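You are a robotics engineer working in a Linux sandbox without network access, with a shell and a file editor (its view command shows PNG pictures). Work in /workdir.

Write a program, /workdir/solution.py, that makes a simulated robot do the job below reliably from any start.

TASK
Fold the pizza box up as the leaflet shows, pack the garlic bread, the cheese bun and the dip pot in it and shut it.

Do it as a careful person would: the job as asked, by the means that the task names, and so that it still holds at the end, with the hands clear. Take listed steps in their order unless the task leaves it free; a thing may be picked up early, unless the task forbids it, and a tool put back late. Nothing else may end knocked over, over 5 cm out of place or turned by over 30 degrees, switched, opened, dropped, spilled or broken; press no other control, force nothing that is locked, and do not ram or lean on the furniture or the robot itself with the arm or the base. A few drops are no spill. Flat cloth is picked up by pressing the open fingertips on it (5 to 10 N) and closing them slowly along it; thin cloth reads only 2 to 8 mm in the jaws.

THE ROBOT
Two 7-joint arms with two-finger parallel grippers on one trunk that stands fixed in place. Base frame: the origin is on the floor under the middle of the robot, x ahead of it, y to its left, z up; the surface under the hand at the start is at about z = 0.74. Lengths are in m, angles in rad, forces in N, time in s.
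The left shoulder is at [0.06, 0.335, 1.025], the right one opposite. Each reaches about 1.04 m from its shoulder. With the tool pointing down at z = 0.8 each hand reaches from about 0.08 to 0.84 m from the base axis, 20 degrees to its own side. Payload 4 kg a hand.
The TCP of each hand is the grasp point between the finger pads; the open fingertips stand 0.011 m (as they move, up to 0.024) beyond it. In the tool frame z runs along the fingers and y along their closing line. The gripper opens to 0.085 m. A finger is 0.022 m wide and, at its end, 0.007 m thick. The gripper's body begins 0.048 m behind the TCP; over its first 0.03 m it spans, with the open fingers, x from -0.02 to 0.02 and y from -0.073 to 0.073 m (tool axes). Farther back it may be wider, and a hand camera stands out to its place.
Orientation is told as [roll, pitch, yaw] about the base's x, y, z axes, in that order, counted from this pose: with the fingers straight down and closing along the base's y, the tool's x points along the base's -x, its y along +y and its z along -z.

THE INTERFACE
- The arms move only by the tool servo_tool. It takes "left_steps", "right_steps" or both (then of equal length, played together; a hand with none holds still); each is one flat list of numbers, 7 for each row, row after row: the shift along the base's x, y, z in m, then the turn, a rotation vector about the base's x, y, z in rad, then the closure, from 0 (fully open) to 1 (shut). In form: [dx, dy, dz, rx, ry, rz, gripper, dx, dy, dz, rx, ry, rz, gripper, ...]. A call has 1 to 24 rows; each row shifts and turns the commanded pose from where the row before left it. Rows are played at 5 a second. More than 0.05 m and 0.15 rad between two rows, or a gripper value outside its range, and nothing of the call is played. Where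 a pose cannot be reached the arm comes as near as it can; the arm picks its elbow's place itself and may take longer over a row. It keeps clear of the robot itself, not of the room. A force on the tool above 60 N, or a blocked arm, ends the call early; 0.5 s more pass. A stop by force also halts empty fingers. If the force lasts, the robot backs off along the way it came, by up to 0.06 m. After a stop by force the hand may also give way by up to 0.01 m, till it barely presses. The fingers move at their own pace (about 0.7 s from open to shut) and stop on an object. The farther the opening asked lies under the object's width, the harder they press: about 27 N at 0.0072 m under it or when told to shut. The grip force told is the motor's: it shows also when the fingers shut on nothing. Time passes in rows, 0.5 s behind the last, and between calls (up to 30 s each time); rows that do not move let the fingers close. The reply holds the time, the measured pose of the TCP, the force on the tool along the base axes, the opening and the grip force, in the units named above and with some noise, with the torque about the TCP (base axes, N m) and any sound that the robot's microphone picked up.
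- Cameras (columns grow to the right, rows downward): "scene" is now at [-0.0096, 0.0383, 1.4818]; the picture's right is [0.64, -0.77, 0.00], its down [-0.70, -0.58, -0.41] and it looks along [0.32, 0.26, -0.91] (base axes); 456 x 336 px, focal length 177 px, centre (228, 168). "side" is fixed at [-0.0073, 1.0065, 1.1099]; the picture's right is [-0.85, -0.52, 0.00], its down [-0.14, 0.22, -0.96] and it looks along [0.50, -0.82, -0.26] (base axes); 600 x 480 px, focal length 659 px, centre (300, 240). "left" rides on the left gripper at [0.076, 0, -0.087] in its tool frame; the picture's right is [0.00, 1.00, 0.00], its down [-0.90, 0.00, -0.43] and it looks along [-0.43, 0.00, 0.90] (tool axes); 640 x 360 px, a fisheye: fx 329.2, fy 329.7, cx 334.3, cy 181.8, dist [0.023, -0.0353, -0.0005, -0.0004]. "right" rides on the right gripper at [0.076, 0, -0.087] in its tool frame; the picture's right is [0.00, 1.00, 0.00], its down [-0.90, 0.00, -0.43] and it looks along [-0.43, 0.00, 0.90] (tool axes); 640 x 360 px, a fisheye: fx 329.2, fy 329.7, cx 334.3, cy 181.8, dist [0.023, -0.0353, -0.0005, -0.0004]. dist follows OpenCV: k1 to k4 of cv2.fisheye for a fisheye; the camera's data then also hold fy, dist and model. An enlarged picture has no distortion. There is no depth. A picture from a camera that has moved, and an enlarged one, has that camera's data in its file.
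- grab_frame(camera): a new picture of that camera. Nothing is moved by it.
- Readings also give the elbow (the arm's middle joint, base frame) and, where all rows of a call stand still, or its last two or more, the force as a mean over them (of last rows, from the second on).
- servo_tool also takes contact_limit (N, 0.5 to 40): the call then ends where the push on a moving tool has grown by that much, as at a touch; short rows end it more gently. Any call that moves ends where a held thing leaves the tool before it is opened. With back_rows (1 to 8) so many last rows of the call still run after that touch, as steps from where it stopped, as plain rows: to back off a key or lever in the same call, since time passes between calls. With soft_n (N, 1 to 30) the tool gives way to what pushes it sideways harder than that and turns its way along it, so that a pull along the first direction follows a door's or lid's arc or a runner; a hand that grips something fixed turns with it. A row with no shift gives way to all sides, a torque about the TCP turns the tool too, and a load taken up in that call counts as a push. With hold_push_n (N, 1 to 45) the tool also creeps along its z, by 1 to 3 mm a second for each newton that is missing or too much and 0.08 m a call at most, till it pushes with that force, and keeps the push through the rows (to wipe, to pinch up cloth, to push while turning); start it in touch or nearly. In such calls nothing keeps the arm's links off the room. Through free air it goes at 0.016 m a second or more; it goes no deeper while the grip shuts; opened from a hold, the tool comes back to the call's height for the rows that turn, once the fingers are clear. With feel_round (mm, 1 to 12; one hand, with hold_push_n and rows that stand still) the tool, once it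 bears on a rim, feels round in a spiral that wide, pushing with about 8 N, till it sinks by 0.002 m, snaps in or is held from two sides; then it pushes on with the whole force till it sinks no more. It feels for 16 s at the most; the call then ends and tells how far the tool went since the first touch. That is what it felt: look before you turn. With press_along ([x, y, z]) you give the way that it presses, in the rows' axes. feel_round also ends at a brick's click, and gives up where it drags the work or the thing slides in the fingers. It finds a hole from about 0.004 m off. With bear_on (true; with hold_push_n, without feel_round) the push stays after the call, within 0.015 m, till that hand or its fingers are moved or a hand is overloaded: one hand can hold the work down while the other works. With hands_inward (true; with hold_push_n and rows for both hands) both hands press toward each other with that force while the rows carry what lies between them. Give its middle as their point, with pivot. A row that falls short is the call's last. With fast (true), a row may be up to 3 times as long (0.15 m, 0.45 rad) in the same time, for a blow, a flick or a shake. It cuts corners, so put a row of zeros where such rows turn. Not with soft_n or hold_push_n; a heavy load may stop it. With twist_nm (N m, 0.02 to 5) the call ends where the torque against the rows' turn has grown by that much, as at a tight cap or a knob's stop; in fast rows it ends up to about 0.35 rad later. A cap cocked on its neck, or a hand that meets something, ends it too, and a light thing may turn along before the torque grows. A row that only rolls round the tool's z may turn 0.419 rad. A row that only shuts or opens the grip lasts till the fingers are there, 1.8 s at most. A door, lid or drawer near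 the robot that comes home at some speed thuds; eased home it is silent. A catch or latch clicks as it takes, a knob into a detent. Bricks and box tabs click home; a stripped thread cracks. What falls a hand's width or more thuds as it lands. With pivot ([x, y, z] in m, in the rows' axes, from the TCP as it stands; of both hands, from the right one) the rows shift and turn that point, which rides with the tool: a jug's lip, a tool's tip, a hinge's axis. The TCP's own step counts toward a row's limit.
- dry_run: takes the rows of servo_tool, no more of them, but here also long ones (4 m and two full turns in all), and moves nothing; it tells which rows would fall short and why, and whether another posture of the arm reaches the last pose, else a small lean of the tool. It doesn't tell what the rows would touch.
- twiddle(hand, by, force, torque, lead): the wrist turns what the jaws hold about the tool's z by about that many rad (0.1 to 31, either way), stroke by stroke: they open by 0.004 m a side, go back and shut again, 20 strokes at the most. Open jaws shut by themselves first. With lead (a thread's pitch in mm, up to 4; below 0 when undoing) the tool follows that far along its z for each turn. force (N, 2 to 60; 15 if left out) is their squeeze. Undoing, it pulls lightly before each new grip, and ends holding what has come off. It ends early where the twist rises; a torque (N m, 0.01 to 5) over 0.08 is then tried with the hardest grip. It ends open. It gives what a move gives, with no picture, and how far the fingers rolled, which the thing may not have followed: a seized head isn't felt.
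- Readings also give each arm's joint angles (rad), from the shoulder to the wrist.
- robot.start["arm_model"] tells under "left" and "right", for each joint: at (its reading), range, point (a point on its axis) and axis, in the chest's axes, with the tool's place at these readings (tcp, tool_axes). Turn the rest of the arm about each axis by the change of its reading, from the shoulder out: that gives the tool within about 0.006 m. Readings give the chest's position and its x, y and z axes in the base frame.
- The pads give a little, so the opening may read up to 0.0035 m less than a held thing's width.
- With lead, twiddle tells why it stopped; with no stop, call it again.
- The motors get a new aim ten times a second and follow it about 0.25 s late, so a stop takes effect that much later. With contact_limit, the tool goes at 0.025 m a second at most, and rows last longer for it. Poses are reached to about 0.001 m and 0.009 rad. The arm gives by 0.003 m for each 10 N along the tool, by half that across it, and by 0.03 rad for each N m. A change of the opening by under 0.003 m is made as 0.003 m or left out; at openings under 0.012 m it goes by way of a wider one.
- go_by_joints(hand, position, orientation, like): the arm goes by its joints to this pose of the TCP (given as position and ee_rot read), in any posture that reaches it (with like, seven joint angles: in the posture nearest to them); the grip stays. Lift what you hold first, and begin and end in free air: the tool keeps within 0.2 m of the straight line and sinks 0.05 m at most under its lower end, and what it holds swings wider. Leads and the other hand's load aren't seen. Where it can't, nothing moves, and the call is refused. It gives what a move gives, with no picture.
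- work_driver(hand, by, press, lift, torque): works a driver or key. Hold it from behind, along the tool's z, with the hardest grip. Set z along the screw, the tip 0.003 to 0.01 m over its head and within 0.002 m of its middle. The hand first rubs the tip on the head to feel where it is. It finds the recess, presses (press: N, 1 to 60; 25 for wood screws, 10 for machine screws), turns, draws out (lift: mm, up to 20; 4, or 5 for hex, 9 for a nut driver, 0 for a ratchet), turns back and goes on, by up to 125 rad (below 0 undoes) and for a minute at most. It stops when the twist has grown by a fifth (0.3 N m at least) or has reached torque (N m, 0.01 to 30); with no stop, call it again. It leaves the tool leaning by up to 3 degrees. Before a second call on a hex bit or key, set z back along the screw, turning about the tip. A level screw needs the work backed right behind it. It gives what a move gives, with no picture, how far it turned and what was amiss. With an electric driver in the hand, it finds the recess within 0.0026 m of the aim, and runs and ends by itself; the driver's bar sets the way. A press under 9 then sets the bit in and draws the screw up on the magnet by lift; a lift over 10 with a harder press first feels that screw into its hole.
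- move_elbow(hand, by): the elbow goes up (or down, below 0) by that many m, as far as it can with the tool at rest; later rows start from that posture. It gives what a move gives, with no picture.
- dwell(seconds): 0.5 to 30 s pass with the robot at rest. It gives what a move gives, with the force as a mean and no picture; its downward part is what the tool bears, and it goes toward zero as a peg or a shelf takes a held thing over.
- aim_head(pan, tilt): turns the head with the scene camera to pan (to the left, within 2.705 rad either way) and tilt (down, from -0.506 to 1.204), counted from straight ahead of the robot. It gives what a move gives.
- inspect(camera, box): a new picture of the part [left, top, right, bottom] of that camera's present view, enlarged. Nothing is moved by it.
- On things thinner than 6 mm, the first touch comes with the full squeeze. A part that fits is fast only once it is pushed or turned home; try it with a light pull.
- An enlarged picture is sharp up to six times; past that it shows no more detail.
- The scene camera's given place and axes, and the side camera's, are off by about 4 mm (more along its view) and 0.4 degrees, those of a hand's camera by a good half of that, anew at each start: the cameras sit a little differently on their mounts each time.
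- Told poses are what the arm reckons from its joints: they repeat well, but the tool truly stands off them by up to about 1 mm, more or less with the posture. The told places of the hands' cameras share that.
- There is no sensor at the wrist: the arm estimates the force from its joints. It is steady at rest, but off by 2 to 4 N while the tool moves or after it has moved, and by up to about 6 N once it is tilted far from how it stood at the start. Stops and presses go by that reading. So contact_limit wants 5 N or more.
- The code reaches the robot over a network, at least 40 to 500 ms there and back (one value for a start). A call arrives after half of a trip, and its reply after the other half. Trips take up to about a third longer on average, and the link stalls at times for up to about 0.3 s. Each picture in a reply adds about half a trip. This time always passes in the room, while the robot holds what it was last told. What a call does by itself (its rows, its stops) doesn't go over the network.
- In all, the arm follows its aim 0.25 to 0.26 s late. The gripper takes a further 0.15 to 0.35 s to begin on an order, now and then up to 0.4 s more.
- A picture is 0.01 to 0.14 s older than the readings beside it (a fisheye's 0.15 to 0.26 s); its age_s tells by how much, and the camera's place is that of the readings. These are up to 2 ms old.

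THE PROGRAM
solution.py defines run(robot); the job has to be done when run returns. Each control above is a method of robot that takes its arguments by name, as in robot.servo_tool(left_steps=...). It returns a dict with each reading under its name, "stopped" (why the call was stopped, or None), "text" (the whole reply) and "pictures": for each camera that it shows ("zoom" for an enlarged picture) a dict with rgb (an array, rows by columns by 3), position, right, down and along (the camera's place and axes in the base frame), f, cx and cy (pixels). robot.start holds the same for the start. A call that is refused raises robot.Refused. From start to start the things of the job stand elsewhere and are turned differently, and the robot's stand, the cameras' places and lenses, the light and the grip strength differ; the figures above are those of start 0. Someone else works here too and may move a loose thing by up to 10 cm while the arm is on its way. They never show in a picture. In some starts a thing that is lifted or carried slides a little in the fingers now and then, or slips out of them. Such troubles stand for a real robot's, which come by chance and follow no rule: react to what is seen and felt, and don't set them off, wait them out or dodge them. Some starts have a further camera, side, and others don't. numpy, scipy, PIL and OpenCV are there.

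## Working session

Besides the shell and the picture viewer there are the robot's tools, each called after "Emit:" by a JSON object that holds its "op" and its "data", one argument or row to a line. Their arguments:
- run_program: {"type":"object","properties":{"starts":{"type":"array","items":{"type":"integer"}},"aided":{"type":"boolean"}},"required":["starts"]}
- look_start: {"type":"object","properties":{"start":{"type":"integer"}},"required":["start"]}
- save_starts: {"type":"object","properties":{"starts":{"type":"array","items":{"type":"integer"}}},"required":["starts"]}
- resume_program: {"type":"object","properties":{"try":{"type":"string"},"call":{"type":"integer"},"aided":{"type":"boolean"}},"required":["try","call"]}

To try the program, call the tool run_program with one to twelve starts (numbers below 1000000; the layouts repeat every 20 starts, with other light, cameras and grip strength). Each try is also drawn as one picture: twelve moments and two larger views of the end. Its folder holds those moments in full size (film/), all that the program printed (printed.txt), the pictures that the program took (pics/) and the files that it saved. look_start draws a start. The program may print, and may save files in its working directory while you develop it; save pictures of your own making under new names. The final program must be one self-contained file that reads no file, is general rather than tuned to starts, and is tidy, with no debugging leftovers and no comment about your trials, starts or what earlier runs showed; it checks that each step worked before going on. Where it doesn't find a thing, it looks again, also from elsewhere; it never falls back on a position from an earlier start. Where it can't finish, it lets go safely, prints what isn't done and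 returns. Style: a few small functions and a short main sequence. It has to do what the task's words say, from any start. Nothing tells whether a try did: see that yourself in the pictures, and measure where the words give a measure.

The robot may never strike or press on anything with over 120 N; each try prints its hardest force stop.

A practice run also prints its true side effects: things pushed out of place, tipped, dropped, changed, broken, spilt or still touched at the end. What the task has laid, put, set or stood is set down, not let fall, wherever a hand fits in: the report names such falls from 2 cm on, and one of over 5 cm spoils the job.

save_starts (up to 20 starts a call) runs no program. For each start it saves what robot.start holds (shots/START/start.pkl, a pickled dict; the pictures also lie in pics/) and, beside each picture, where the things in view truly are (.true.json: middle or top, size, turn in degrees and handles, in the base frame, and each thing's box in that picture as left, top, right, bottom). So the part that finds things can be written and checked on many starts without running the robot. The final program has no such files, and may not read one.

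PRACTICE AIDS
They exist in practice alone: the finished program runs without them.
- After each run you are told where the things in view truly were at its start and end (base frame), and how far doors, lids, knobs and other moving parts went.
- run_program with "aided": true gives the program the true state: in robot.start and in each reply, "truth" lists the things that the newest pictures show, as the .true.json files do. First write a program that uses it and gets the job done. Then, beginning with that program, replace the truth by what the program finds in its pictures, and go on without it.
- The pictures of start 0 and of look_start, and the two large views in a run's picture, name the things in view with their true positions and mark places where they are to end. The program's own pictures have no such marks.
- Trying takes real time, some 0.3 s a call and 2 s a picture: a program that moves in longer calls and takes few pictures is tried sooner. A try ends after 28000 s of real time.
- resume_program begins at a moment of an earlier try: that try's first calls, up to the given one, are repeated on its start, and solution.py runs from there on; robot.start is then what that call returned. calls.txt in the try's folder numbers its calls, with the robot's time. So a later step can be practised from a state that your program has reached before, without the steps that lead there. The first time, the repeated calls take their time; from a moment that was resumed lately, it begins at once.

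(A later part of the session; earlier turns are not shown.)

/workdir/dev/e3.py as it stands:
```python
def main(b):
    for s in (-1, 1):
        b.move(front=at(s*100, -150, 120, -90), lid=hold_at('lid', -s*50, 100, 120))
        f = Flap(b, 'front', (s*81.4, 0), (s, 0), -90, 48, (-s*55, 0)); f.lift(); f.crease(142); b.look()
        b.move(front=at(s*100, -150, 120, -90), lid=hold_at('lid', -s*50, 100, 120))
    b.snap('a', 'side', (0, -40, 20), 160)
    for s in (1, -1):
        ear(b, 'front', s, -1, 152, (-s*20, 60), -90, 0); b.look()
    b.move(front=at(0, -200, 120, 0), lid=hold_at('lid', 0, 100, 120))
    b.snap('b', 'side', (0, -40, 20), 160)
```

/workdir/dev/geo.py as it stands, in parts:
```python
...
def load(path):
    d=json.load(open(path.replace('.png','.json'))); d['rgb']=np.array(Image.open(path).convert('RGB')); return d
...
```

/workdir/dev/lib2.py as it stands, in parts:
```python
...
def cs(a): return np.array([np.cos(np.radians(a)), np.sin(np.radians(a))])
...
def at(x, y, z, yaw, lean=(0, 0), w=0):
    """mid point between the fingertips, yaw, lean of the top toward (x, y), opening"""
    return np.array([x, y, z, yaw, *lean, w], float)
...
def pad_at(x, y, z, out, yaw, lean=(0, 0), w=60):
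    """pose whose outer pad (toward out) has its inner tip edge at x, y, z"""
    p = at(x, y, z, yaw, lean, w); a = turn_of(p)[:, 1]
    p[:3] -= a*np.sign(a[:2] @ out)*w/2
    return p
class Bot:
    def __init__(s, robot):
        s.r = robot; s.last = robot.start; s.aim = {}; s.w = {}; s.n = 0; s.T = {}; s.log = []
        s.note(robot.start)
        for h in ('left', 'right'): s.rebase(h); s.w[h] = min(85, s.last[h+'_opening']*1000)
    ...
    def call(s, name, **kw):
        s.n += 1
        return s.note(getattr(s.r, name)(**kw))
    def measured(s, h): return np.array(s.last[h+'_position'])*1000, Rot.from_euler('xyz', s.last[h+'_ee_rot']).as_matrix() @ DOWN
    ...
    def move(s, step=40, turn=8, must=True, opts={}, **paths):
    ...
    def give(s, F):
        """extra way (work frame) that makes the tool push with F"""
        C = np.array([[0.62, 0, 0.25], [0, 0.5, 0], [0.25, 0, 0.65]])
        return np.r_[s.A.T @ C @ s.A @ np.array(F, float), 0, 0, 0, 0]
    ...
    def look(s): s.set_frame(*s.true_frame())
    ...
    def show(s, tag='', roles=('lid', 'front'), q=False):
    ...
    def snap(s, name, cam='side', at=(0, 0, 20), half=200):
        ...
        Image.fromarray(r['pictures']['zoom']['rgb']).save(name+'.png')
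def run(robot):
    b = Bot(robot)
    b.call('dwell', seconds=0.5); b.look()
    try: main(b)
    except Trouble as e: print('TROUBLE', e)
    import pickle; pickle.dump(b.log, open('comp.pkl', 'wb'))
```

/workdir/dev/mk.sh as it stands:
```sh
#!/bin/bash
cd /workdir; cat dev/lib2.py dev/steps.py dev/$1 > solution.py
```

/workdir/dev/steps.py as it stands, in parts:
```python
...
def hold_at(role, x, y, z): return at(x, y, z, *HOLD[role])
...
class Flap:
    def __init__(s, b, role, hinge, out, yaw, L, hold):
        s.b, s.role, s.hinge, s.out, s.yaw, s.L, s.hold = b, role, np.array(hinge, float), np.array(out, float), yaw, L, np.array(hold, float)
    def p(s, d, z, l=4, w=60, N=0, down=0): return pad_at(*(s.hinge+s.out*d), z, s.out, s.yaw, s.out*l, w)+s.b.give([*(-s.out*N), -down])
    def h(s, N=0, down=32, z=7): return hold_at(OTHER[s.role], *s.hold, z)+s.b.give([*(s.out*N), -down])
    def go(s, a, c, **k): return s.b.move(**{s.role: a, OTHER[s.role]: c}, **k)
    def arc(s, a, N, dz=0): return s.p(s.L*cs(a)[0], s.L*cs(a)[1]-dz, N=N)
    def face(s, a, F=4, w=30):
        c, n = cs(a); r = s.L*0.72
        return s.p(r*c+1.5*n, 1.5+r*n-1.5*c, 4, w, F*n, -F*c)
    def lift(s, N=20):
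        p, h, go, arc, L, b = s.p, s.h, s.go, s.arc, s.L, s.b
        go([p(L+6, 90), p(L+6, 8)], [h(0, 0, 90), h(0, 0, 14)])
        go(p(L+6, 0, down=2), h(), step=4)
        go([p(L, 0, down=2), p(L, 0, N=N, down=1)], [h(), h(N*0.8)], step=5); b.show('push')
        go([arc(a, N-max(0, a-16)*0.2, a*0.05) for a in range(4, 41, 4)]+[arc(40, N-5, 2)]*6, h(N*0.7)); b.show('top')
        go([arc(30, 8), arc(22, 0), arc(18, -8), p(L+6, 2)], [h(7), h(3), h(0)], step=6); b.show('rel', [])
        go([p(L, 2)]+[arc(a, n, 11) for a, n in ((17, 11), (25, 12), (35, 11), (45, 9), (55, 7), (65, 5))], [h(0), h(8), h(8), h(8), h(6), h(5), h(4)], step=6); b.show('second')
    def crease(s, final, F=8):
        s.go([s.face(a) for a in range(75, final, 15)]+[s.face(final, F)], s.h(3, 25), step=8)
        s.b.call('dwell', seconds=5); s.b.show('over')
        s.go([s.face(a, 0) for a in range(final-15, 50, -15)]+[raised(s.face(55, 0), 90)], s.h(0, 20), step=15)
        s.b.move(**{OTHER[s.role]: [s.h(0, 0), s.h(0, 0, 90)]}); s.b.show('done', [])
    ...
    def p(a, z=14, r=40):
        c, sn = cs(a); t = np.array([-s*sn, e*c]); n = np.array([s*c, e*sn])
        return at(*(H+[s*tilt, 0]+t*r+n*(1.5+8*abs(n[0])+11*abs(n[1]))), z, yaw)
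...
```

Emit:
{"op": "resume_program", "data": {
  "try": "020_start8",
  "call": 6,
  "aided": true
}}

```text
start 8: the program ran to its end; ended at 51 s after 18 calls; force stops 0; side effects: bread box is still touched; picture: runs/025_start8/film.png
truly, at the start (base frame, m): pizza box middle [0.463, 0.09, 0.741], turned -174.0 degrees; garlic bread middle [0.236, 0.094, 0.751], turned -81.0 degrees; pizza box inside top [0.463, 0.089, 0.743], turned -174.0 degrees; cheese bun middle [0.253, -0.045, 0.753], turned 25.0 degrees; dip pot middle [0.229, -0.185, 0.753], turned 29.0 degrees; pizza box left front ear middle [0.555, 0.214, 0.741], turned to -0.0 degrees (shut 90.0, open 0.0); pizza box front wall middle [0.451, 0.2, 0.741], turned to -0.0 degrees (shut 90.0, open 0.0); pizza box wall top middle [0.448, 0.228, 0.741], turned to -0.0 degrees (shut 90.0, open 0.0); pizza box inner wall middle [0.445, 0.254, 0.741], turned to 0.0 degrees (shut 90.0, open 0.0); pizza box left side middle [0.568, 0.102, 0.741], turned to 0.0 degrees (shut 90.0, open 0.0); pizza box lid flap middle [0.498, -0.225, 0.741], turned to 0.0 degrees (shut 90.0, open 0.0); pizza box right front ear middle [0.346, 0.19, 0.741], turned to -0.0 degrees (shut 90.0, open 0.0); pizza box lid middle [0.487, -0.125, 0.741], turned to 0.0 degrees (shut 90.0, open 0.0); pizza box right side middle [0.358, 0.079, 0.741], turned to 0.0 degrees (shut 90.0, open 0.0); pizza box left lid wing middle [0.582, -0.117, 0.741], turned to 0.0 degrees (shut 90.0, open 0.0); pizza box right lid wing middle [0.392, -0.138, 0.741], turned to 0.0 degrees (shut 90.0, open 0.0)
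truly, at the end (base frame, m): pizza box middle [0.466, 0.099, 0.741], turned -177.0 degrees; garlic bread middle [0.236, 0.094, 0.751], turned -81.0 degrees; pizza box inside top [0.466, 0.098, 0.743], turned -177.0 degrees; cheese bun middle [0.253, -0.045, 0.753], turned 25.0 degrees; dip pot middle [0.229, -0.185, 0.753], turned 29.0 degrees; pizza box left side middle [0.572, 0.104, 0.742], turned to 0.5 degrees (shut 90.0, open 0.0); pizza box right side middle [0.379, 0.095, 0.765], turned to 75.8 degrees (shut 90.0, open 0.0); pizza box right back ear middle [0.384, -0.015, 0.765], turned to -0.6 degrees (shut 90.0, open 0.0); pizza box left back ear middle [0.577, -0.006, 0.742], turned to 0.0 degrees (shut 90.0, open 0.0); pizza box left front ear middle [0.566, 0.217, 0.742], turned to 0.0 degrees (shut 90.0, open 0.0); pizza box back wall middle [0.471, -0.011, 0.741], turned to 0.0 degrees (shut 90.0, open 0.0); pizza box right front ear middle [0.373, 0.208, 0.765], turned to -0.6 degrees (shut 90.0, open 0.0); pizza box front wall middle [0.461, 0.21, 0.742], turned to 0.0 degrees (shut 90.0, open 0.0); pizza box wall top middle [0.46, 0.237, 0.742], turned to -0.0 degrees (shut 90.0, open 0.0); leaflet middle [0.732, 0.025, 0.873], turned -88.0 degrees; pizza box inner wall middle [0.458, 0.264, 0.742], turned to -0.0 degrees (shut 90.0, open 0.0)
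truly, parts that move: pizza box left front ear turns from 90 (shut) to 0 (open) degrees: -0 at the start, -0 to -0 on the way, 0 at the end; pizza box front wall turns from 90 (shut) to 0 (open) degrees: -0 at the start, -0 to -0 on the way, 0 at the end; pizza box wall top turns from 90 (shut) to 0 (open) degrees: -0 at the start, -0 to -0 on the way, -0 at the end; pizza box inner wall turns from 90 (shut) to 0 (open) degrees: 0 at the start, 0 to 0 on the way, -0 at the end; pizza box left side turns from 90 (shut) to 0 (open) degrees: 0 at the start, 0 to 0.5 on the way, 0.5 at the end; pizza box lid flap turns from 90 (shut) to 0 (open) degrees: 0 at the start, 0 to 0 on the way, 0 at the end; pizza box right front ear turns from 90 (shut) to 0 (open) degrees: -0 at the start, -8 to -0 on the way, -0.6 at the end; pizza box lid turns from 90 (shut) to 0 (open) degrees: 0 at the start, 0 to 0 on the way, 0 at the end
#5 push L[53.3 -0.3  6.8] F[ 9  7 32] o0 F[-97.2  -0.9   4. ] F[-14   2  -2] o62 box[ 0.8 -0.8] -0.2d t0 ns=2
#6 top L[53.6 -0.5  6.8] F[ 8  7 32] o0 F[-85.2  -1.5  33.9] F[-8  0  0] o61 box[ 0.9 -1. ] -0.3d t0 ns=42
#7 rel box[ 0.9 -1. ] -0.3d t0 ns=19
#8 second L[53.8 -0.7  6.9] F[ 1  7 31] o0 F[-71.3  -0.8  34.7] F[-3  0 -3] o60 box[ 0.9 -1.2] -0.3d t0 ns=65
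#10 over L[53.9 -0.9  7. ] F[ 1  5 25] o0 F[-39.    0.5  26. ] F[-2  0  8] o31 box[ 0.9 -1.6] -0.3d t0 nbe=-8 nfe=-8 ns=138
#12 done box[ 0.8 -0.8] -0.1d t0 nbe=-1 nfe=-1 ns=80
#17 push L[-57.2   0.3   6.9] F[-11   8  35] o0 F[97.7 -0.2  1.6] F[15  3  2] o62 box[ 0.  -0.2] -0.2d t0 nbe=-1 nfe=-1 ns=76
   ! 18 stopped in row 3 (left hand): the held thing left the tool; the commanded pose is now the measured one
#18 ABORT L[-57.1   0.6   7.5] F[-1  2  2] o0 F[96.5 -0.9  7.6] F[ 1  1 -1] o60 box[-2.5 -0.9] 0.3d t0 fs=0 nbe=-1 nfe=-1 ns=76
TROUBLE move
```

```bash
cd /workdir && python3 - <<'E'
s=open('dev/steps.py').read()
s=s.replace("def p(s, d, z, l=4, w=60, N=0, down=0): return pad_at(*(s.hinge+s.out*d), z,","def p(s, d, z, l=4.5, w=76, N=0, down=0, shift=(0, 0)): return pad_at(*(s.hinge+s.out*d+shift), z,")
s=s.replace("w, F*n, -F*c)","w, F*n, -F*c, np.array(s.shift)*np.interp(a, [65, 110], [0, 1]))")
s=s.replace("def __init__(s, b, role, hinge, out, yaw, L, hold):\n","def __init__(s, b, role, hinge, out, yaw, L, hold, shift=(0, 0)):\n        s.shift = shift\n")
s=s.replace("def arc(s, a, N, dz=0): return s.p(s.L*cs(a)[0], s.L*cs(a)[1]-dz, N=N)","def arc(s, a, N, dz=0): return s.p(s.L*cs(a)[0], s.L*cs(a)[1]-dz, N=N, w=76 if dz < 5 else np.interp(a, [20, 65], [76, 40]))")
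open('dev/steps.py','w').write(s)
E
sed -i 's/48, (-s\*55, 0))/48, (-s*44, 0), (0, -35))/; s/f.crease(142)/f.crease(145, 14)/' dev/e3.py; dev/mk.sh e3.py
```

```text
(no output)
```

Emit:
{"op": "resume_program", "data": {
  "try": "020_start8",
  "call": 6,
  "aided": true
}}

```text
start 8: the program ran to its end; ended at 110 s after 41 calls; force stops 0; side effects: none; picture: runs/026_start8/film.png
truly, at the start (base frame, m): pizza box middle [0.463, 0.09, 0.741], turned -174.0 degrees; garlic bread middle [0.236, 0.094, 0.751], turned -81.0 degrees; pizza box inside top [0.463, 0.089, 0.743], turned -174.0 degrees; cheese bun middle [0.253, -0.045, 0.753], turned 25.0 degrees; dip pot middle [0.229, -0.185, 0.753], turned 29.0 degrees; pizza box left front ear middle [0.555, 0.214, 0.741], turned to -0.0 degrees (shut 90.0, open 0.0); pizza box front wall middle [0.451, 0.2, 0.741], turned to -0.0 degrees (shut 90.0, open 0.0); pizza box wall top middle [0.448, 0.228, 0.741], turned to -0.0 degrees (shut 90.0, open 0.0); pizza box inner wall middle [0.445, 0.254, 0.741], turned to 0.0 degrees (shut 90.0, open 0.0); pizza box left side middle [0.568, 0.102, 0.741], turned to 0.0 degrees (shut 90.0, open 0.0); pizza box lid flap middle [0.498, -0.225, 0.741], turned to 0.0 degrees (shut 90.0, open 0.0); pizza box right front ear middle [0.346, 0.19, 0.741], turned to -0.0 degrees (shut 90.0, open 0.0); pizza box lid middle [0.487, -0.125, 0.741], turned to 0.0 degrees (shut 90.0, open 0.0); pizza box right side middle [0.358, 0.079, 0.741], turned to 0.0 degrees (shut 90.0, open 0.0); pizza box left lid wing middle [0.582, -0.117, 0.741], turned to 0.0 degrees (shut 90.0, open 0.0); pizza box right lid wing middle [0.392, -0.138, 0.741], turned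 to 0.0 degrees (shut 90.0, open 0.0)
truly, at the end (base frame, m): pizza box middle [0.468, 0.102, 0.742], turned -178.0 degrees; garlic bread middle [0.236, 0.094, 0.751], turned -81.0 degrees; pizza box inside top [0.468, 0.101, 0.743], turned -178.0 degrees; cheese bun middle [0.253, -0.045, 0.753], turned 25.0 degrees; dip pot middle [0.229, -0.185, 0.753], turned 29.0 degrees; pizza box back wall middle [0.472, -0.008, 0.742], turned to 0.0 degrees (shut 90.0, open 0.0); pizza box right back ear middle [0.385, -0.011, 0.765], turned to -0.0 degrees (shut 90.0, open 0.0); pizza box inner wall middle [0.462, 0.267, 0.742], turned to -0.0 degrees (shut 90.0, open 0.0); pizza box left back ear middle [0.562, -0.004, 0.764], turned to -9.8 degrees (shut 90.0, open 0.0); pizza box wall top middle [0.463, 0.24, 0.742], turned to -0.0 degrees (shut 90.0, open 0.0); pizza box front wall middle [0.464, 0.213, 0.742], turned to 0.0 degrees (shut 90.0, open 0.0); pizza box right front ear middle [0.407, 0.185, 0.772], turned to 86.3 degrees (shut 90.0, open 0.0); pizza box left front ear middle [0.522, 0.189, 0.77], turned to 86.8 degrees (shut 90.0, open 0.0); pizza box lid middle [0.475, -0.114, 0.742], turned to -0.0 degrees (shut 90.0, open 0.0); pizza box left side middle [0.554, 0.105, 0.765], turned to 79.9 degrees (shut 90.0, open 0.0); pizza box right side middle [0.381, 0.099, 0.765], turned to 76.9 degrees (shut 90.0, open 0.0)
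truly, parts that move: pizza box left front ear turns from 90 (shut) to 0 (open) degrees: -0 at the start, -25.8 to 150.7 on the way, 86.8 at the end; pizza box front wall turns from 90 (shut) to 0 (open) degrees: -0 at the start, -0 to -0 on the way, 0 at the end; pizza box wall top turns from 90 (shut) to 0 (open) degrees: -0 at the start, -0 to -0 on the way, -0 at the end; pizza box inner wall turns from 90 (shut) to 0 (open) degrees: 0 at the start, 0 to 0 on the way, -0 at the end; pizza box left side turns from 90 (shut) to 0 (open) degrees: 0 at the start, 0 to 145.5 on the way, 79.9 at the end; pizza box lid flap turns from 90 (shut) to 0 (open) degrees: 0 at the start, 0 to 0 on the way, 0 at the end; pizza box right front ear turns from 90 (shut) to 0 (open) degrees: -0 at the start, -13.4 to 149.3 on the way, 86.3 at the end; pizza box lid turns from 90 (shut) to 0 (open) degrees: 0 at the start, 0 to 0 on the way, -0 at the end
#5 push L[42.8 -0.2  6.8] F[ 9  8 33] o0 F[-89.3  -0.2   5.3] F[-15   3  -2] o78 box[ 0.3 -0.8] 0.0d t0 ns=3
#6 top L[42.9 -0.4  6.8] F[ 8  7 33] o0 F[-77.6  -0.5  34.9] F[-9  1  1] o78 box[ 0.8 -0.8] -0.2d t0 ns=42
#7 rel box[ 0.8 -0.8] -0.2d t0 ns=19
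#8 second L[42.9 -0.6  6.8] F[ 2  7 31] o0 F[-81.   -0.7  33.9] F[-3  1 -3] o40 box[ 0.8 -0.8] -0.2d t0 ns=66
#10 over L[43.9 -1.9  7. ] F[ 5  2 22] o0 F[-37.2 -33.3  23.7] F[-3  1 12] o31 box[ 2.4 -2.7] -1.3d t0 nbe=-13 nfe=-13 ns=141
#12 done box[ 1.9 -1.7] -1.5d t0 ns=82
#17 push L[-46.2   0.3   6.8] F[-10   9  34] o0 F[89.6  0.1  2.3] F[17  4  1] o78 box[0. 0.] 0.0d t0 ns=82
#18 top L[-46.5  -0.    6.8] F[-9  9 35] o0 F[78.9 -0.7 32.5] F[12  3  2] o78 box[-0.2 -0.8] 0.3d t0 fs=39 ns=82
#19 rel box[-0.2 -1. ] 0.2d t0 fs=17 ns=82
#20 second L[-46.4  -0.2   6.8] F[-4  8 36] o0 F[80.2  0.4 32.7] F[ 5  2 -3] o41 box[-0.2 -1. ] 0.2d t0 fs=67 ns=82
#22 over L[-46.3  -1.9   6.7] F[-3  5 28] o0 F[ 36.9 -32.5  21.8] F[ 6  2 11] o30 box[-0.6 -3. ] 1.0d t0 fbe=-26 ffe=-26 fs=146 ns=82
#24 done box[-0.2 -1.8] 1.0d t0 fbe=-10 ffe=-10 fs=84 ns=82
#31 ear L[-20.9  59.9   7. ] F[-2  7 24] o0 F[ 50.2 -54.3  13.2] F[ 0 -1  0] o0 box[ 0.5 -1.2] -0.2d t0 fbe=-10 ffe=150 fs=81 ns=82
#33 done box[-0.5 -1.1] -0.1d t0 fbe=-10 ffe=87 fs=80 ns=82
#37 ear L[19.  60.   6.8] F[-1  5 23] o0 F[-50.5 -54.3  13.7] F[2 1 1] o0 box[ 0.4 -0.4] 0.1d t0 fbe=-10 ffe=87 fs=80 nfe=149 ns=77
#39 done box[-0.9 -0.2] -0.1d t0 fbe=-10 ffe=87 fs=80 nfe=86 ns=77
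```

```bash
cd /workdir && cat > dev/e5.py <<'E'
def main(b):
    b.watch = ('fs', 'ns', 'ffe', 'nfe', 'fw', 'wt', 'iw')
    f = Flap(b, 'front', (0, -139), (0, -1), 0, 48, (0, 30)); f.lift(18)
    P = lambda y, z, l=5, w=30: pad_at(0, y, z, (0, -1), 0, (0, -l), w)
    b.move(lid=f.h(0, 25))
    for y, z, l in ((-150, 34, 5), (-135, 36, 5), (-120, 36, 5), (-110, 36, 5), (-102, 35, 5), (-97, 33, 5)):
        b.move(front=P(y, z, l), step=8); b.show(f'{y},{z}', ['front'])
    b.call('dwell', seconds=4); b.show('held', ['front'])
    b.snap('a', 'side', (0, -100, 30), 130)
    b.move(front=[P(-115, 45), P(-140, 50), P(-160, 50), P(-160, 100)], step=10); b.show('rel', ['front'])
    b.snap('b', 'side', (0, -100, 30), 130)
E
dev/mk.sh e5.py
```

```text
(no output)
```

Emit:
{"op": "resume_program", "data": {
  "try": "026_start8",
  "call": 46,
  "aided": true
}}

```text
start 8: the program ran to its end; ended at 141 s after 19 calls; force stops 0; side effects: bread box is still touched; picture: runs/027_start8/film.png
truly, at the start (base frame, m): pizza box middle [0.463, 0.09, 0.741], turned -174.0 degrees; garlic bread middle [0.236, 0.094, 0.751], turned -81.0 degrees; pizza box inside top [0.463, 0.089, 0.743], turned -174.0 degrees; cheese bun middle [0.253, -0.045, 0.753], turned 25.0 degrees; dip pot middle [0.229, -0.185, 0.753], turned 29.0 degrees; pizza box left front ear middle [0.555, 0.214, 0.741], turned to -0.0 degrees (shut 90.0, open 0.0); pizza box front wall middle [0.451, 0.2, 0.741], turned to -0.0 degrees (shut 90.0, open 0.0); pizza box wall top middle [0.448, 0.228, 0.741], turned to -0.0 degrees (shut 90.0, open 0.0); pizza box inner wall middle [0.445, 0.254, 0.741], turned to 0.0 degrees (shut 90.0, open 0.0); pizza box left side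 middle [0.568, 0.102, 0.741], turned to 0.0 degrees (shut 90.0, open 0.0); pizza box lid flap middle [0.498, -0.225, 0.741], turned to 0.0 degrees (shut 90.0, open 0.0); pizza box right front ear middle [0.346, 0.19, 0.741], turned to -0.0 degrees (shut 90.0, open 0.0); pizza box lid middle [0.487, -0.125, 0.741], turned to 0.0 degrees (shut 90.0, open 0.0); pizza box right side middle [0.358, 0.079, 0.741], turned to 0.0 degrees (shut 90.0, open 0.0); pizza box left lid wing middle [0.582, -0.117, 0.741], turned to 0.0 degrees (shut 90.0, open 0.0); pizza box right lid wing middle [0.392, -0.138, 0.741], turned to 0.0 degrees (shut 90.0, open 0.0)
truly, at the end (base frame, m): pizza box middle [0.468, 0.103, 0.741], turned -178.0 degrees; garlic bread middle [0.236, 0.094, 0.751], turned -81.0 degrees; pizza box inside top [0.468, 0.101, 0.743], turned -178.0 degrees; cheese bun middle [0.253, -0.045, 0.753], turned 25.0 degrees; dip pot middle [0.229, -0.185, 0.753], turned 29.0 degrees; pizza box back wall middle [0.472, -0.008, 0.741], turned to 0.0 degrees (shut 90.0, open 0.0); pizza box inner wall middle [0.463, 0.244, 0.772], turned to 23.4 degrees (shut 90.0, open 0.0); pizza box right side middle [0.381, 0.1, 0.765], turned to 76.9 degrees (shut 90.0, open 0.0); pizza box left side middle [0.554, 0.106, 0.765], turned to 79.9 degrees (shut 90.0, open 0.0); pizza box right back ear middle [0.385, -0.01, 0.765], turned to -0.0 degrees (shut 90.0, open 0.0); pizza box left back ear middle [0.562, -0.003, 0.764], turned to -9.8 degrees (shut 90.0, open 0.0); pizza box wall top middle [0.463, 0.239, 0.746], turned to 57.5 degrees (shut 90.0, open 0.0); pizza box right front ear middle [0.407, 0.186, 0.772], turned to 86.3 degrees (shut 90.0, open 0.0); pizza box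 left front ear middle [0.522, 0.19, 0.77], turned to 86.8 degrees (shut 90.0, open 0.0); pizza box front wall middle [0.464, 0.214, 0.742], turned to 1.2 degrees (shut 90.0, open 0.0); pizza box lid middle [0.476, -0.113, 0.741], turned to -0.0 degrees (shut 90.0, open 0.0)
truly, parts that move: pizza box left front ear turns from 90 (shut) to 0 (open) degrees: -0 at the start, -25.8 to 150.7 on the way, 86.8 at the end; pizza box front wall turns from 90 (shut) to 0 (open) degrees: -0 at the start, -0 to 11.7 on the way, 1.2 at the end; pizza box wall top turns from 90 (shut) to 0 (open) degrees: -0 at the start, -0 to 101.7 on the way, 57.5 at the end; pizza box inner wall turns from 90 (shut) to 0 (open) degrees: 0 at the start, 0 to 48.5 on the way, 23.4 at the end; pizza box left side turns from 90 (shut) to 0 (open) degrees: 0 at the start, 0 to 145.5 on the way, 79.9 at the end; pizza box lid flap turns from 90 (shut) to 0 (open) degrees: 0 at the start, 0 to 0 on the way, 0 at the end; pizza box right front ear turns from 90 (shut) to 0 (open) degrees: -0 at the start, -13.4 to 149.3 on the way, 86.3 at the end; pizza box lid turns from 90 (shut) to 0 (open) degrees: 0 at the start, 0 to 0 on the way, -0 at the end
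#4 push L[-1.1 29.1  6.4] F[-4 19 37] o0 F[  -1.2 -147.9    3.3] F[  1 -12   0] o78 box[0. 0.] 0.0d t0 ffe=87 fs=80 nfe=86 ns=77
#5 top L[-1.  29.1  6.5] F[-4 18 37] o0 F[  -0.9 -137.3   34. ] F[  2 -10   4] o78 box[ 0.3 -0.2] 0.2d t0 ffe=87 fs=80 iw=16 nfe=86 ns=77 wt=22
#6 rel box[ 0.5 -0.2] 0.2d t0 ffe=87 fs=80 fw=1 iw=4 nfe=86 ns=77 wt=8
#7 second L[-0.9 28.8  6.6] F[-2 12 37] o0 F[  -0.3 -139.1   35.5] F[ 0 -5  2] o41 box[ 0.5 -0.2] 0.2d t0 ffe=87 fs=80 iw=37 nfe=86 ns=77 wt=28
#9 -150,34 F[  -1.  -136.    36.7] F[ 0 -3  1] o30 box[ 0.5 -0.2] 0.2d t0 ffe=87 fs=80 fw=2 iw=43 nfe=86 ns=77 wt=30
#10 -135,36 F[  -1.  -122.4   38.4] F[ 0 -5  1] o31 box[ 0.5 -0.2] 0.2d t0 ffe=87 fs=80 fw=6 iw=48 nfe=86 ns=77 wt=41
#11 -120,36 F[  -1.1 -106.9   38.1] F[ 0 -5  1] o30 box[ 0.5 -0.4] 0.2d t0 ffe=87 fs=80 fw=8 iw=48 nfe=86 ns=77 wt=66
#12 -110,36 F[ -1.2 -96.4  37.9] F[ 1 -5  1] o30 box[ 0.5 -0.4] 0.2d t0 ffe=87 fs=80 fw=12 iw=46 nfe=86 ns=77 wt=83
#13 -102,35 F[ -1.2 -88.   37.5] F[ 1 -3  1] o30 box[ 0.5 -0.4] 0.2d t0 ffe=87 fs=80 fw=9 iw=44 nfe=86 ns=77 wt=93
#14 -97,33 F[ -1.3 -82.4  35.6] F[ 1 -3  1] o30 box[ 0.5 -0.4] 0.2d t0 ffe=87 fs=80 fw=8 iw=44 nfe=86 ns=77 wt=100
#15 held F[ -0.7 -81.9  35.4] F[ 1 -2  1] o30 box[ 0.5 -0.6] 0.2d t0 ffe=87 fs=80 fw=7 iw=42 nfe=86 ns=77 wt=102
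#18 rel F[  -0.8 -144.3  102. ] F[ 1  1 -2] o30 box[ 0.5 -0.8] 0.2d t0 ffe=87 fs=80 fw=1 iw=23 nfe=86 ns=77 wt=58
```

```bash
cd /workdir && cat > dev/e6.py <<'E'
def main(b):
    b.watch = ('fs', 'ns', 'ffe', 'nfe', 'fw', 'wt', 'iw')
    I = lambda y, z, l=15, w=45: pad_at(0, y, z, (0, 1), 0, (0, -l), w)
    h = lambda z, F: hold_at('lid', 0, 62, z)+b.give([0, 0, -F])
    b.move(lid=[hold_at('lid', 0, 30, 15), h(15, 0)], front=[I(-170, 100), I(-170, 38)], step=15); b.move(lid=h(7, 22), step=5)
    for y, z, l in ((-142, 38, 20), (-124, 49, 22), (-107, 62, 25), (-88, 70, 30), (-70, 70, 35), (-58, 63, 38)):
        b.move(front=I(y, z, l), step=8); b.show(f'{y},{z}', ['front'])
    for a in (95, 85, 75, 60, 45, 30, 15, 0):
        c, s = cs(a); y = -80.5+30*s+1.5*c; z = 50-30*c+1.5*s
        l = a*0.42
        b.move(front=[I(y, z, l, (y+89)/cs(l)[0])+b.give([0, 0, -8*s])]*3, step=5, turn=3); b.show(f'a{a}', ['front'])
        if a in (85, 45): b.snap(f'a{a}', 'side', (0, -80, 30), 110)
    b.move(front=[at(0, -83.3, 20, 0, w=5)]*4); b.show('pinch', ['front'])
    b.snap('b', 'side', (0, -80, 30), 110)
    b.move(front=[at(0, -83.3, 20, 0, w=30)]*4); b.show('open', ['front'])
    b.move(front=at(0, -83.3, 100, 0, w=30), step=15); b.move(lid=h(100, 0), step=15); b.show('up', ['front'])
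    b.snap('c', 'side', (0, -80, 30), 110)
E
dev/mk.sh e6.py
```

```text
(no output)
```

Emit:
{"op": "resume_program", "data": {
  "try": "027_start8",
  "call": 64,
  "aided": true
}}

```text
start 8: the program ran to its end; ended at 177 s after 26 calls; force stops 0; side effects: none; picture: runs/028_start8/film.png
truly, at the start (base frame, m): pizza box middle [0.463, 0.09, 0.741], turned -174.0 degrees; garlic bread middle [0.236, 0.094, 0.751], turned -81.0 degrees; pizza box inside top [0.463, 0.089, 0.743], turned -174.0 degrees; cheese bun middle [0.253, -0.045, 0.753], turned 25.0 degrees; dip pot middle [0.229, -0.185, 0.753], turned 29.0 degrees; pizza box left front ear middle [0.555, 0.214, 0.741], turned to -0.0 degrees (shut 90.0, open 0.0); pizza box front wall middle [0.451, 0.2, 0.741], turned to -0.0 degrees (shut 90.0, open 0.0); pizza box wall top middle [0.448, 0.228, 0.741], turned to -0.0 degrees (shut 90.0, open 0.0); pizza box inner wall middle [0.445, 0.254, 0.741], turned to 0.0 degrees (shut 90.0, open 0.0); pizza box left side middle [0.568, 0.102, 0.741], turned to 0.0 degrees (shut 90.0, open 0.0); pizza box lid flap middle [0.498, -0.225, 0.741], turned to 0.0 degrees (shut 90.0, open 0.0); pizza box right front ear middle [0.346, 0.19, 0.741], turned to -0.0 degrees (shut 90.0, open 0.0); pizza box lid middle [0.487, -0.125, 0.741], turned to 0.0 degrees (shut 90.0, open 0.0); pizza box right side middle [0.358, 0.079, 0.741], turned to 0.0 degrees (shut 90.0, open 0.0); pizza box left lid wing middle [0.582, -0.117, 0.741], turned to 0.0 degrees (shut 90.0, open 0.0); pizza box right lid wing middle [0.392, -0.138, 0.741], turned to 0.0 degrees (shut 90.0, open 0.0)
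truly, at the end (base frame, m): pizza box middle [0.464, 0.073, 0.741], turned -178.0 degrees; garlic bread middle [0.236, 0.094, 0.751], turned -81.0 degrees; pizza box inside top [0.464, 0.072, 0.743], turned -178.0 degrees; cheese bun middle [0.253, -0.045, 0.753], turned 25.0 degrees; dip pot middle [0.229, -0.185, 0.753], turned 29.0 degrees; pizza box inner wall middle [0.458, 0.21, 0.772], turned to 23.3 degrees (shut 90.0, open 0.0); pizza box left front ear middle [0.517, 0.161, 0.77], turned to 86.8 degrees (shut 90.0, open 0.0); pizza box right front ear middle [0.402, 0.156, 0.772], turned to 86.3 degrees (shut 90.0, open 0.0); pizza box wall top middle [0.458, 0.209, 0.746], turned to 66.8 degrees (shut 90.0, open 0.0); pizza box front wall middle [0.459, 0.184, 0.742], turned to 0.8 degrees (shut 90.0, open 0.0); pizza box left side middle [0.549, 0.077, 0.765], turned to 79.9 degrees (shut 90.0, open 0.0); pizza box back wall middle [0.468, -0.037, 0.742], turned to 0.0 degrees (shut 90.0, open 0.0); pizza box right side middle [0.377, 0.07, 0.765], turned to 76.9 degrees (shut 90.0, open 0.0); pizza box right back ear middle [0.381, -0.04, 0.765], turned to -0.0 degrees (shut 90.0, open 0.0); pizza box left back ear middle [0.558, -0.033, 0.764], turned to -9.8 degrees (shut 90.0, open 0.0); pizza box lid middle [0.473, -0.143, 0.742], turned to -0.0 degrees (shut 90.0, open 0.0)
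truly, parts that move: pizza box left front ear turns from 90 (shut) to 0 (open) degrees: -0 at the start, -0 to 86.9 on the way, 86.8 at the end; pizza box front wall turns from 90 (shut) to 0 (open) degrees: -0 at the start, -0.1 to 11.7 on the way, 0.8 at the end; pizza box wall top turns from 90 (shut) to 0 (open) degrees: -0 at the start, -0 to 114.9 on the way, 66.8 at the end; pizza box inner wall turns from 90 (shut) to 0 (open) degrees: 0 at the start, 0 to 48.5 on the way, 23.3 at the end; pizza box left side turns from 90 (shut) to 0 (open) degrees: 0 at the start, 0 to 79.9 on the way, 79.9 at the end; pizza box lid flap turns from 90 (shut) to 0 (open) degrees: 0 at the start, 0 to 0 on the way, 0 at the end; pizza box right front ear turns from 90 (shut) to 0 (open) degrees: -0 at the start, -0 to 86.8 on the way, 86.3 at the end; pizza box lid turns from 90 (shut) to 0 (open) degrees: 0 at the start, 0 to 0 on the way, -0 at the end
#4 -142,38 F[  -0.5 -162.8   30.6] F[ 0  0 -1] o45 box[-1.7 27. ] 0.2d t0 ffe=87 fs=80 fw=1 iw=23 nfe=86 ns=77 wt=57
#5 -124,49 F[  -0.1 -145.6   40.8] F[0 0 0] o45 box[-1.7 27. ] 0.2d t0 ffe=87 fs=80 fw=1 iw=23 nfe=86 ns=77 wt=58
#6 -107,62 F[  -0.4 -127.6   52.6] F[0 1 0] o45 box[-1.7 26.8] 0.3d t0 ffe=87 fs=80 fw=1 iw=23 nfe=86 ns=77 wt=58
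#7 -88,70 F[  -0.2 -107.2   59.1] F[ 1 -1  0] o45 box[-1.7 26.8] 0.3d t0 ffe=87 fs=80 fw=1 iw=23 nfe=86 ns=77 wt=58
#8 -70,70 F[ -0.3 -88.9  57.1] F[ 1 -1  1] o45 box[-1.7 26.8] 0.3d t0 ffe=87 fs=80 fw=1 iw=26 nfe=86 ns=77 wt=69
#9 -58,63 F[ -0.4 -76.   49.3] F[ 1 -3  2] o45 box[-1.7 26.8] 0.3d t0 ffe=87 fs=80 iw=32 nfe=86 ns=77 wt=87
#10 a95 F[ -1.9 -70.7  34.1] F[ 0 -3  4] o51 box[-1.7 26.8] 0.3d t0 ffe=87 fs=80 iw=37 nfe=86 ns=77 wt=109
#11 a85 F[ -2.  -70.4  31.2] F[ 0 -2  3] o49 box[-1.7 26.8] 0.3d t0 ffe=87 fs=80 iw=37 nfe=86 ns=77 wt=110
#14 a75 F[ -2.1 -70.   28.6] F[ 1 -3  4] o45 box[-1.7 26.8] 0.3d t0 ffe=87 fs=80 iw=37 nfe=86 ns=77 wt=113
#15 a60 F[ -2.4 -71.8  24.1] F[ 0 -2  3] o40 box[-1.7 26.8] 0.3d t0 ffe=87 fs=80 iw=37 nfe=86 ns=77 wt=114
#16 a45 F[ -2.  -73.3  21.9] F[ 0 -1  2] o33 box[-1.7 26.8] 0.3d t0 ffe=87 fs=80 iw=37 nfe=87 ns=77 wt=115
#18 a30 F[ -1.6 -74.4  21.4] F[-2  3  3] o24 box[-1.7 26.8] 0.3d t0 ffe=87 fs=80 iw=38 nfe=87 ns=77 wt=114
#19 a15 F[ -0.8 -75.9  23.2] F[-2  6  6] o20 box[-1.7 26.8] 0.3d t0 ffe=87 fs=80 iw=38 nfe=86 ns=77 wt=108
#20 a0 F[ -0.7 -76.9  27.4] F[-5  8 13] o14 box[-1.7 26.8] 0.3d t0 ffe=87 fs=80 iw=39 nfe=86 ns=77 wt=102
#21 pinch F[ -0.8 -77.9  28.9] F[-5  7 18] o12 box[-1.6 26.6] 0.2d t0 ffe=87 fs=80 iw=38 nfe=86 ns=77 wt=100
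#23 open F[ -0.9 -84.1  20.2] F[-2  0  2] o30 box[-1.4 26.6] 0.2d t0 ffe=87 fs=80 iw=31 nfe=86 ns=77 wt=96
#25 up F[  0.3 -83.3  99.4] F[1 2 0] o30 box[-5.8 29.6] 0.3d t0 ffe=87 fs=80 fw=1 iw=23 nfe=86 ns=77 wt=67
```

```bash
cd /workdir && python3 - <<'E'
s=open('dev/lib2.py').read()
s=s.replace("        s.n += 1\n","        s.n += 1; s.aims[s.n] = (dict(s.aim), dict(s.w), dict(s.T))\n")
s=s.replace("s.log = []","s.log = []; s.aims = {}")
i=s.index("def run(robot)")
s=s[:i]+'''def run(robot):
    import pickle, glob
    b = Bot(robot)
    if RESUME:
        b.n = RESUME[1]
        f = glob.glob(f'/workdir/runs/{RESUME[0]}*/aims.pkl')
        if f:
            b.aims = {k: v for k, v in pickle.load(open(f[0], 'rb')).items() if k <= b.n}
            if b.n in b.aims: b.aim, b.w, b.T = map(dict, b.aims[b.n])
    b.call('dwell', seconds=0.5); b.look()
    try: main(b)
    except Trouble as e: print('TROUBLE', e)
    finally:
        pickle.dump(b.log, open('comp.pkl', 'wb')); pickle.dump(b.aims, open('aims.pkl', 'wb'))
'''
open('dev/lib2.py','w').write(s)
a=open('dev/e5.py').read(); c=open('dev/e6.py').read()
a='\n'.join(l for l in a.split('\n') if 'snap' not in l and '(-150, 34' not in l and 'b.move(front=P(y, z, l)' not in l)
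a=a.replace("    b.call('dwell'","    b.move(front=[P(*v) for v in ((-150, 34), (-135, 36), (-120, 36), (-110, 36))], step=8)\n    b.call('dwell'")
open('dev/e7.py','w').write(a+c.replace("def main(b):\n",""))
E
cat > dev/mk.sh <<'E'
#!/bin/bash
cd /workdir; (cat dev/lib2.py dev/steps.py dev/$1; if [ -n "$2" ]; then echo "RESUME=('$2',$3)"; else echo "RESUME=()"; fi) > solution.py
E
dev/mk.sh e7.py 026 46
```

```text
(no output)
```

Emit:
{"op": "resume_program", "data": {
  "try": "026_start8",
  "call": 46,
  "aided": true
}}

```text
start 8: the program ran to its end; ended at 170 s after 36 calls; force stops 0; side effects: none; picture: runs/029_start8/film.png
truly, at the start (base frame, m): pizza box middle [0.463, 0.09, 0.741], turned -174.0 degrees; garlic bread middle [0.236, 0.094, 0.751], turned -81.0 degrees; pizza box inside top [0.463, 0.089, 0.743], turned -174.0 degrees; cheese bun middle [0.253, -0.045, 0.753], turned 25.0 degrees; dip pot middle [0.229, -0.185, 0.753], turned 29.0 degrees; pizza box left front ear middle [0.555, 0.214, 0.741], turned to -0.0 degrees (shut 90.0, open 0.0); pizza box front wall middle [0.451, 0.2, 0.741], turned to -0.0 degrees (shut 90.0, open 0.0); pizza box wall top middle [0.448, 0.228, 0.741], turned to -0.0 degrees (shut 90.0, open 0.0); pizza box inner wall middle [0.445, 0.254, 0.741], turned to 0.0 degrees (shut 90.0, open 0.0); pizza box left side middle [0.568, 0.102, 0.741], turned to 0.0 degrees (shut 90.0, open 0.0); pizza box lid flap middle [0.498, -0.225, 0.741], turned to 0.0 degrees (shut 90.0, open 0.0); pizza box right front ear middle [0.346, 0.19, 0.741], turned to -0.0 degrees (shut 90.0, open 0.0); pizza box lid middle [0.487, -0.125, 0.741], turned to 0.0 degrees (shut 90.0, open 0.0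); pizza box right side middle [0.358, 0.079, 0.741], turned to 0.0 degrees (shut 90.0, open 0.0); pizza box left lid wing middle [0.582, -0.117, 0.741], turned to 0.0 degrees (shut 90.0, open 0.0); pizza box right lid wing middle [0.392, -0.138, 0.741], turned to 0.0 degrees (shut 90.0, open 0.0)
truly, at the end (base frame, m): pizza box middle [0.467, 0.103, 0.742], turned -178.0 degrees; garlic bread middle [0.236, 0.094, 0.751], turned -81.0 degrees; pizza box inside top [0.467, 0.102, 0.743], turned -178.0 degrees; cheese bun middle [0.253, -0.045, 0.753], turned 25.0 degrees; dip pot middle [0.229, -0.185, 0.753], turned 29.0 degrees; pizza box inner wall middle [0.462, 0.234, 0.773], turned to 14.3 degrees (shut 90.0, open 0.0); pizza box left front ear middle [0.521, 0.19, 0.77], turned to 86.9 degrees (shut 90.0, open 0.0); pizza box right front ear middle [0.405, 0.186, 0.772], turned to 86.3 degrees (shut 90.0, open 0.0); pizza box front wall middle [0.463, 0.214, 0.742], turned to 1.1 degrees (shut 90.0, open 0.0); pizza box back wall middle [0.471, -0.007, 0.742], turned to 0.0 degrees (shut 90.0, open 0.0); pizza box wall top middle [0.462, 0.238, 0.746], turned to 84.9 degrees (shut 90.0, open 0.0); pizza box right back ear middle [0.384, -0.01, 0.765], turned to -0.0 degrees (shut 90.0, open 0.0); pizza box left back ear middle [0.561, -0.003, 0.764], turned to -9.8 degrees (shut 90.0, open 0.0); pizza box left side middle [0.552, 0.107, 0.765], turned to 79.9 degrees (shut 90.0, open 0.0); pizza box right side middle [0.38, 0.1, 0.765], turned to 76.9 degrees (shut 90.0, open 0.0); pizza box lid middle [0.475, -0.113, 0.741], turned to -0.0 degrees (shut 90.0, open 0.0)
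truly, parts that move: pizza box left front ear turns from 90 (shut) to 0 (open) degrees: -0 at the start, -0 to 99.5 on the way, 86.9 at the end; pizza box front wall turns from 90 (shut) to 0 (open) degrees: -0 at the start, -0 to 11.8 on the way, 1.1 at the end; pizza box wall top turns from 90 (shut) to 0 (open) degrees: -0 at the start, -0 to 143.7 on the way, 84.9 at the end; pizza box inner wall turns from 90 (shut) to 0 (open) degrees: 0 at the start, 0 to 31.3 on the way, 14.3 at the end; pizza box left side turns from 90 (shut) to 0 (open) degrees: 0 at the start, 0 to 79.9 on the way, 79.9 at the end; pizza box lid flap turns from 90 (shut) to 0 (open) degrees: 0 at the start, 0 to 0 on the way, 0 at the end; pizza box right front ear turns from 90 (shut) to 0 (open) degrees: -0 at the start, -0 to 99.4 on the way, 86.3 at the end; pizza box lid turns from 90 (shut) to 0 (open) degrees: 0 at the start, 0 to 0 on the way, -0 at the end
x[0.3 0. ] 0.1d t0 ffe=87 fs=80 nfe=86 ns=77
#51 top L[-1.4 28.9  6.5] F[-4 19 37] o0 F[  -1.3 -137.2   34.1] F[  0 -10   4] o78 box[ 0.5 -0.2] 0.2d t0 ffe=87 fs=80 iw=17 nfe=86 ns=77 wt=22
#52 rel box[ 0.5 -0.4] 0.2d t0 ffe=87 fs=80 fw=1 iw=4 nfe=86 ns=77 wt=8
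#53 second L[-1.4 28.7  6.6] F[-2 11 35] o0 F[  -0.7 -139.    35.8] F[-1 -4  1] o40 box[ 0.5 -0.8] 0.2d t0 ffe=87 fs=80 fw=2 iw=31 nfe=86 ns=77 wt=33
#56 held F[ -0.9 -96.2  38.4] F[ 1 -3 -1] o30 box[ 0.5 -0.8] 0.2d t0 ffe=87 fs=80 fw=11 iw=27 nfe=86 ns=77 wt=98
#57 rel F[  -1.6 -144.2  101.7] F[0 1 0] o30 box[ 0.5 -0.8] 0.2d t0 ffe=87 fs=80 fw=1 iw=14 nfe=86 ns=77 wt=55
#60 -142,38 F[  -0.4 -162.6   31. ] F[1 0 0] o45 box[ 0.3 -0.8] 0.2d t0 ffe=87 fs=80 fw=2 iw=19 nfe=86 ns=77 wt=77
#61 -124,49 F[  -1.1 -143.9   40.9] F[-1 -1  1] o45 box[ 0.3 -0.8] 0.2d t0 ffe=87 fs=80 fw=8 iw=21 nfe=86 ns=77 wt=87
#62 -107,62 F[  -1.2 -125.9   52.8] F[ 0 -1 -1] o45 box[ 0.5 -0.8] 0.2d t0 ffe=87 fs=80 fw=2 iw=15 nfe=86 ns=77 wt=62
#63 -88,70 F[  -0.6 -106.4   59.6] F[-2 -3  0] o45 box[ 0.6 -1. ] 0.1d t0 ffe=87 fs=80 fw=6 iw=19 nfe=86 ns=77 wt=81
#64 -70,70 F[ -0.1 -88.3  58.1] F[ 0 -4  1] o46 box[ 0.6 -1. ] 0.1d t0 ffe=87 fs=80 fw=9 iw=24 nfe=86 ns=77 wt=100
#65 -58,63 F[ -0.5 -75.1  50.1] F[-1 -3  1] o45 box[ 0.6 -1. ] 0.1d t0 ffe=88 fs=80 fw=6 iw=26 nfe=88 ns=77 wt=119
#66 a95 F[ -2.2 -68.9  34. ] F[1 0 4] o50 box[ 0.6 -1.2] 0.2d t0 ffe=99 fs=80 iw=26 nfe=99 ns=77 wt=142
#67 a85 F[ -3.3 -68.5  31.1] F[1 1 3] o47 box[ 0.6 -1.2] 0.2d t0 ffe=99 fs=80 iw=26 nfe=99 ns=77 wt=142
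#70 a75 F[ -3.  -68.8  28.6] F[1 0 3] o44 box[ 0.6 -1.2] 0.2d t0 ffe=99 fs=80 iw=26 nfe=99 ns=77 wt=143
#71 a60 F[ -2.8 -70.1  24.6] F[0 1 3] o39 box[ 0.6 -1.2] 0.2d t0 ffe=100 fs=80 iw=25 nfe=99 ns=77 wt=143
#72 a45 F[ -2.9 -72.4  22.3] F[-1  1  0] o34 box[ 0.6 -1.4] 0.2d t0 ffe=99 fs=80 iw=24 nfe=99 ns=77 wt=143
#74 a30 F[ -1.7 -75.4  19.6] F[0 1 0] o25 box[ 0.7 -1.8] 0.3d t0 ffe=99 fs=80 iw=23 nfe=99 ns=77 wt=144
#75 a15 F[ -1.9 -79.6  19.1] F[ 1 -1  1] o17 box[ 0.7 -1.8] 0.3d t0 ffe=98 fs=80 iw=23 nfe=97 ns=77 wt=142
#76 a0 F[ -1.  -83.1  20.8] F[-1  1  0] o10 box[ 0.7 -1.8] 0.3d t0 ffe=95 fs=80 iw=23 nfe=95 ns=77 wt=139
#77 pinch F[ -1.1 -82.2  20.3] F[1 0 0] o5 box[ 0.7 -1.8] 0.3d t0 ffe=97 fs=80 fw=1 iw=23 nfe=97 ns=77 wt=140
#79 open F[ -1.6 -82.   19.8] F[1 1 1] o30 box[ 0.7 -1.8] 0.3d t0 ffe=94 fs=80 iw=22 nfe=93 ns=77 wt=138
#81 up F[ -0.7 -82.   99.5] F[ 0  0 -1] o30 box[-0.8 -1. ] 0.1d t0 ffe=87 fs=80 fw=1 iw=14 nfe=86 ns=77 wt=85
```

```bash
cd /workdir
cat > dev/e8.py <<'E'
def main(b):
    s = -1
    b.move(front=at(s*100, -150, 120, -90), lid=hold_at('lid', -s*50, 100, 120))
    f = Flap(b, 'front', (s*81.4, 0), (s, 0), -90, 48, (-s*44, 0), (0, -35)); f.lift(); f.crease(135, 5)
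E
dev/mk.sh e8.py
```

```text
(no output)
```

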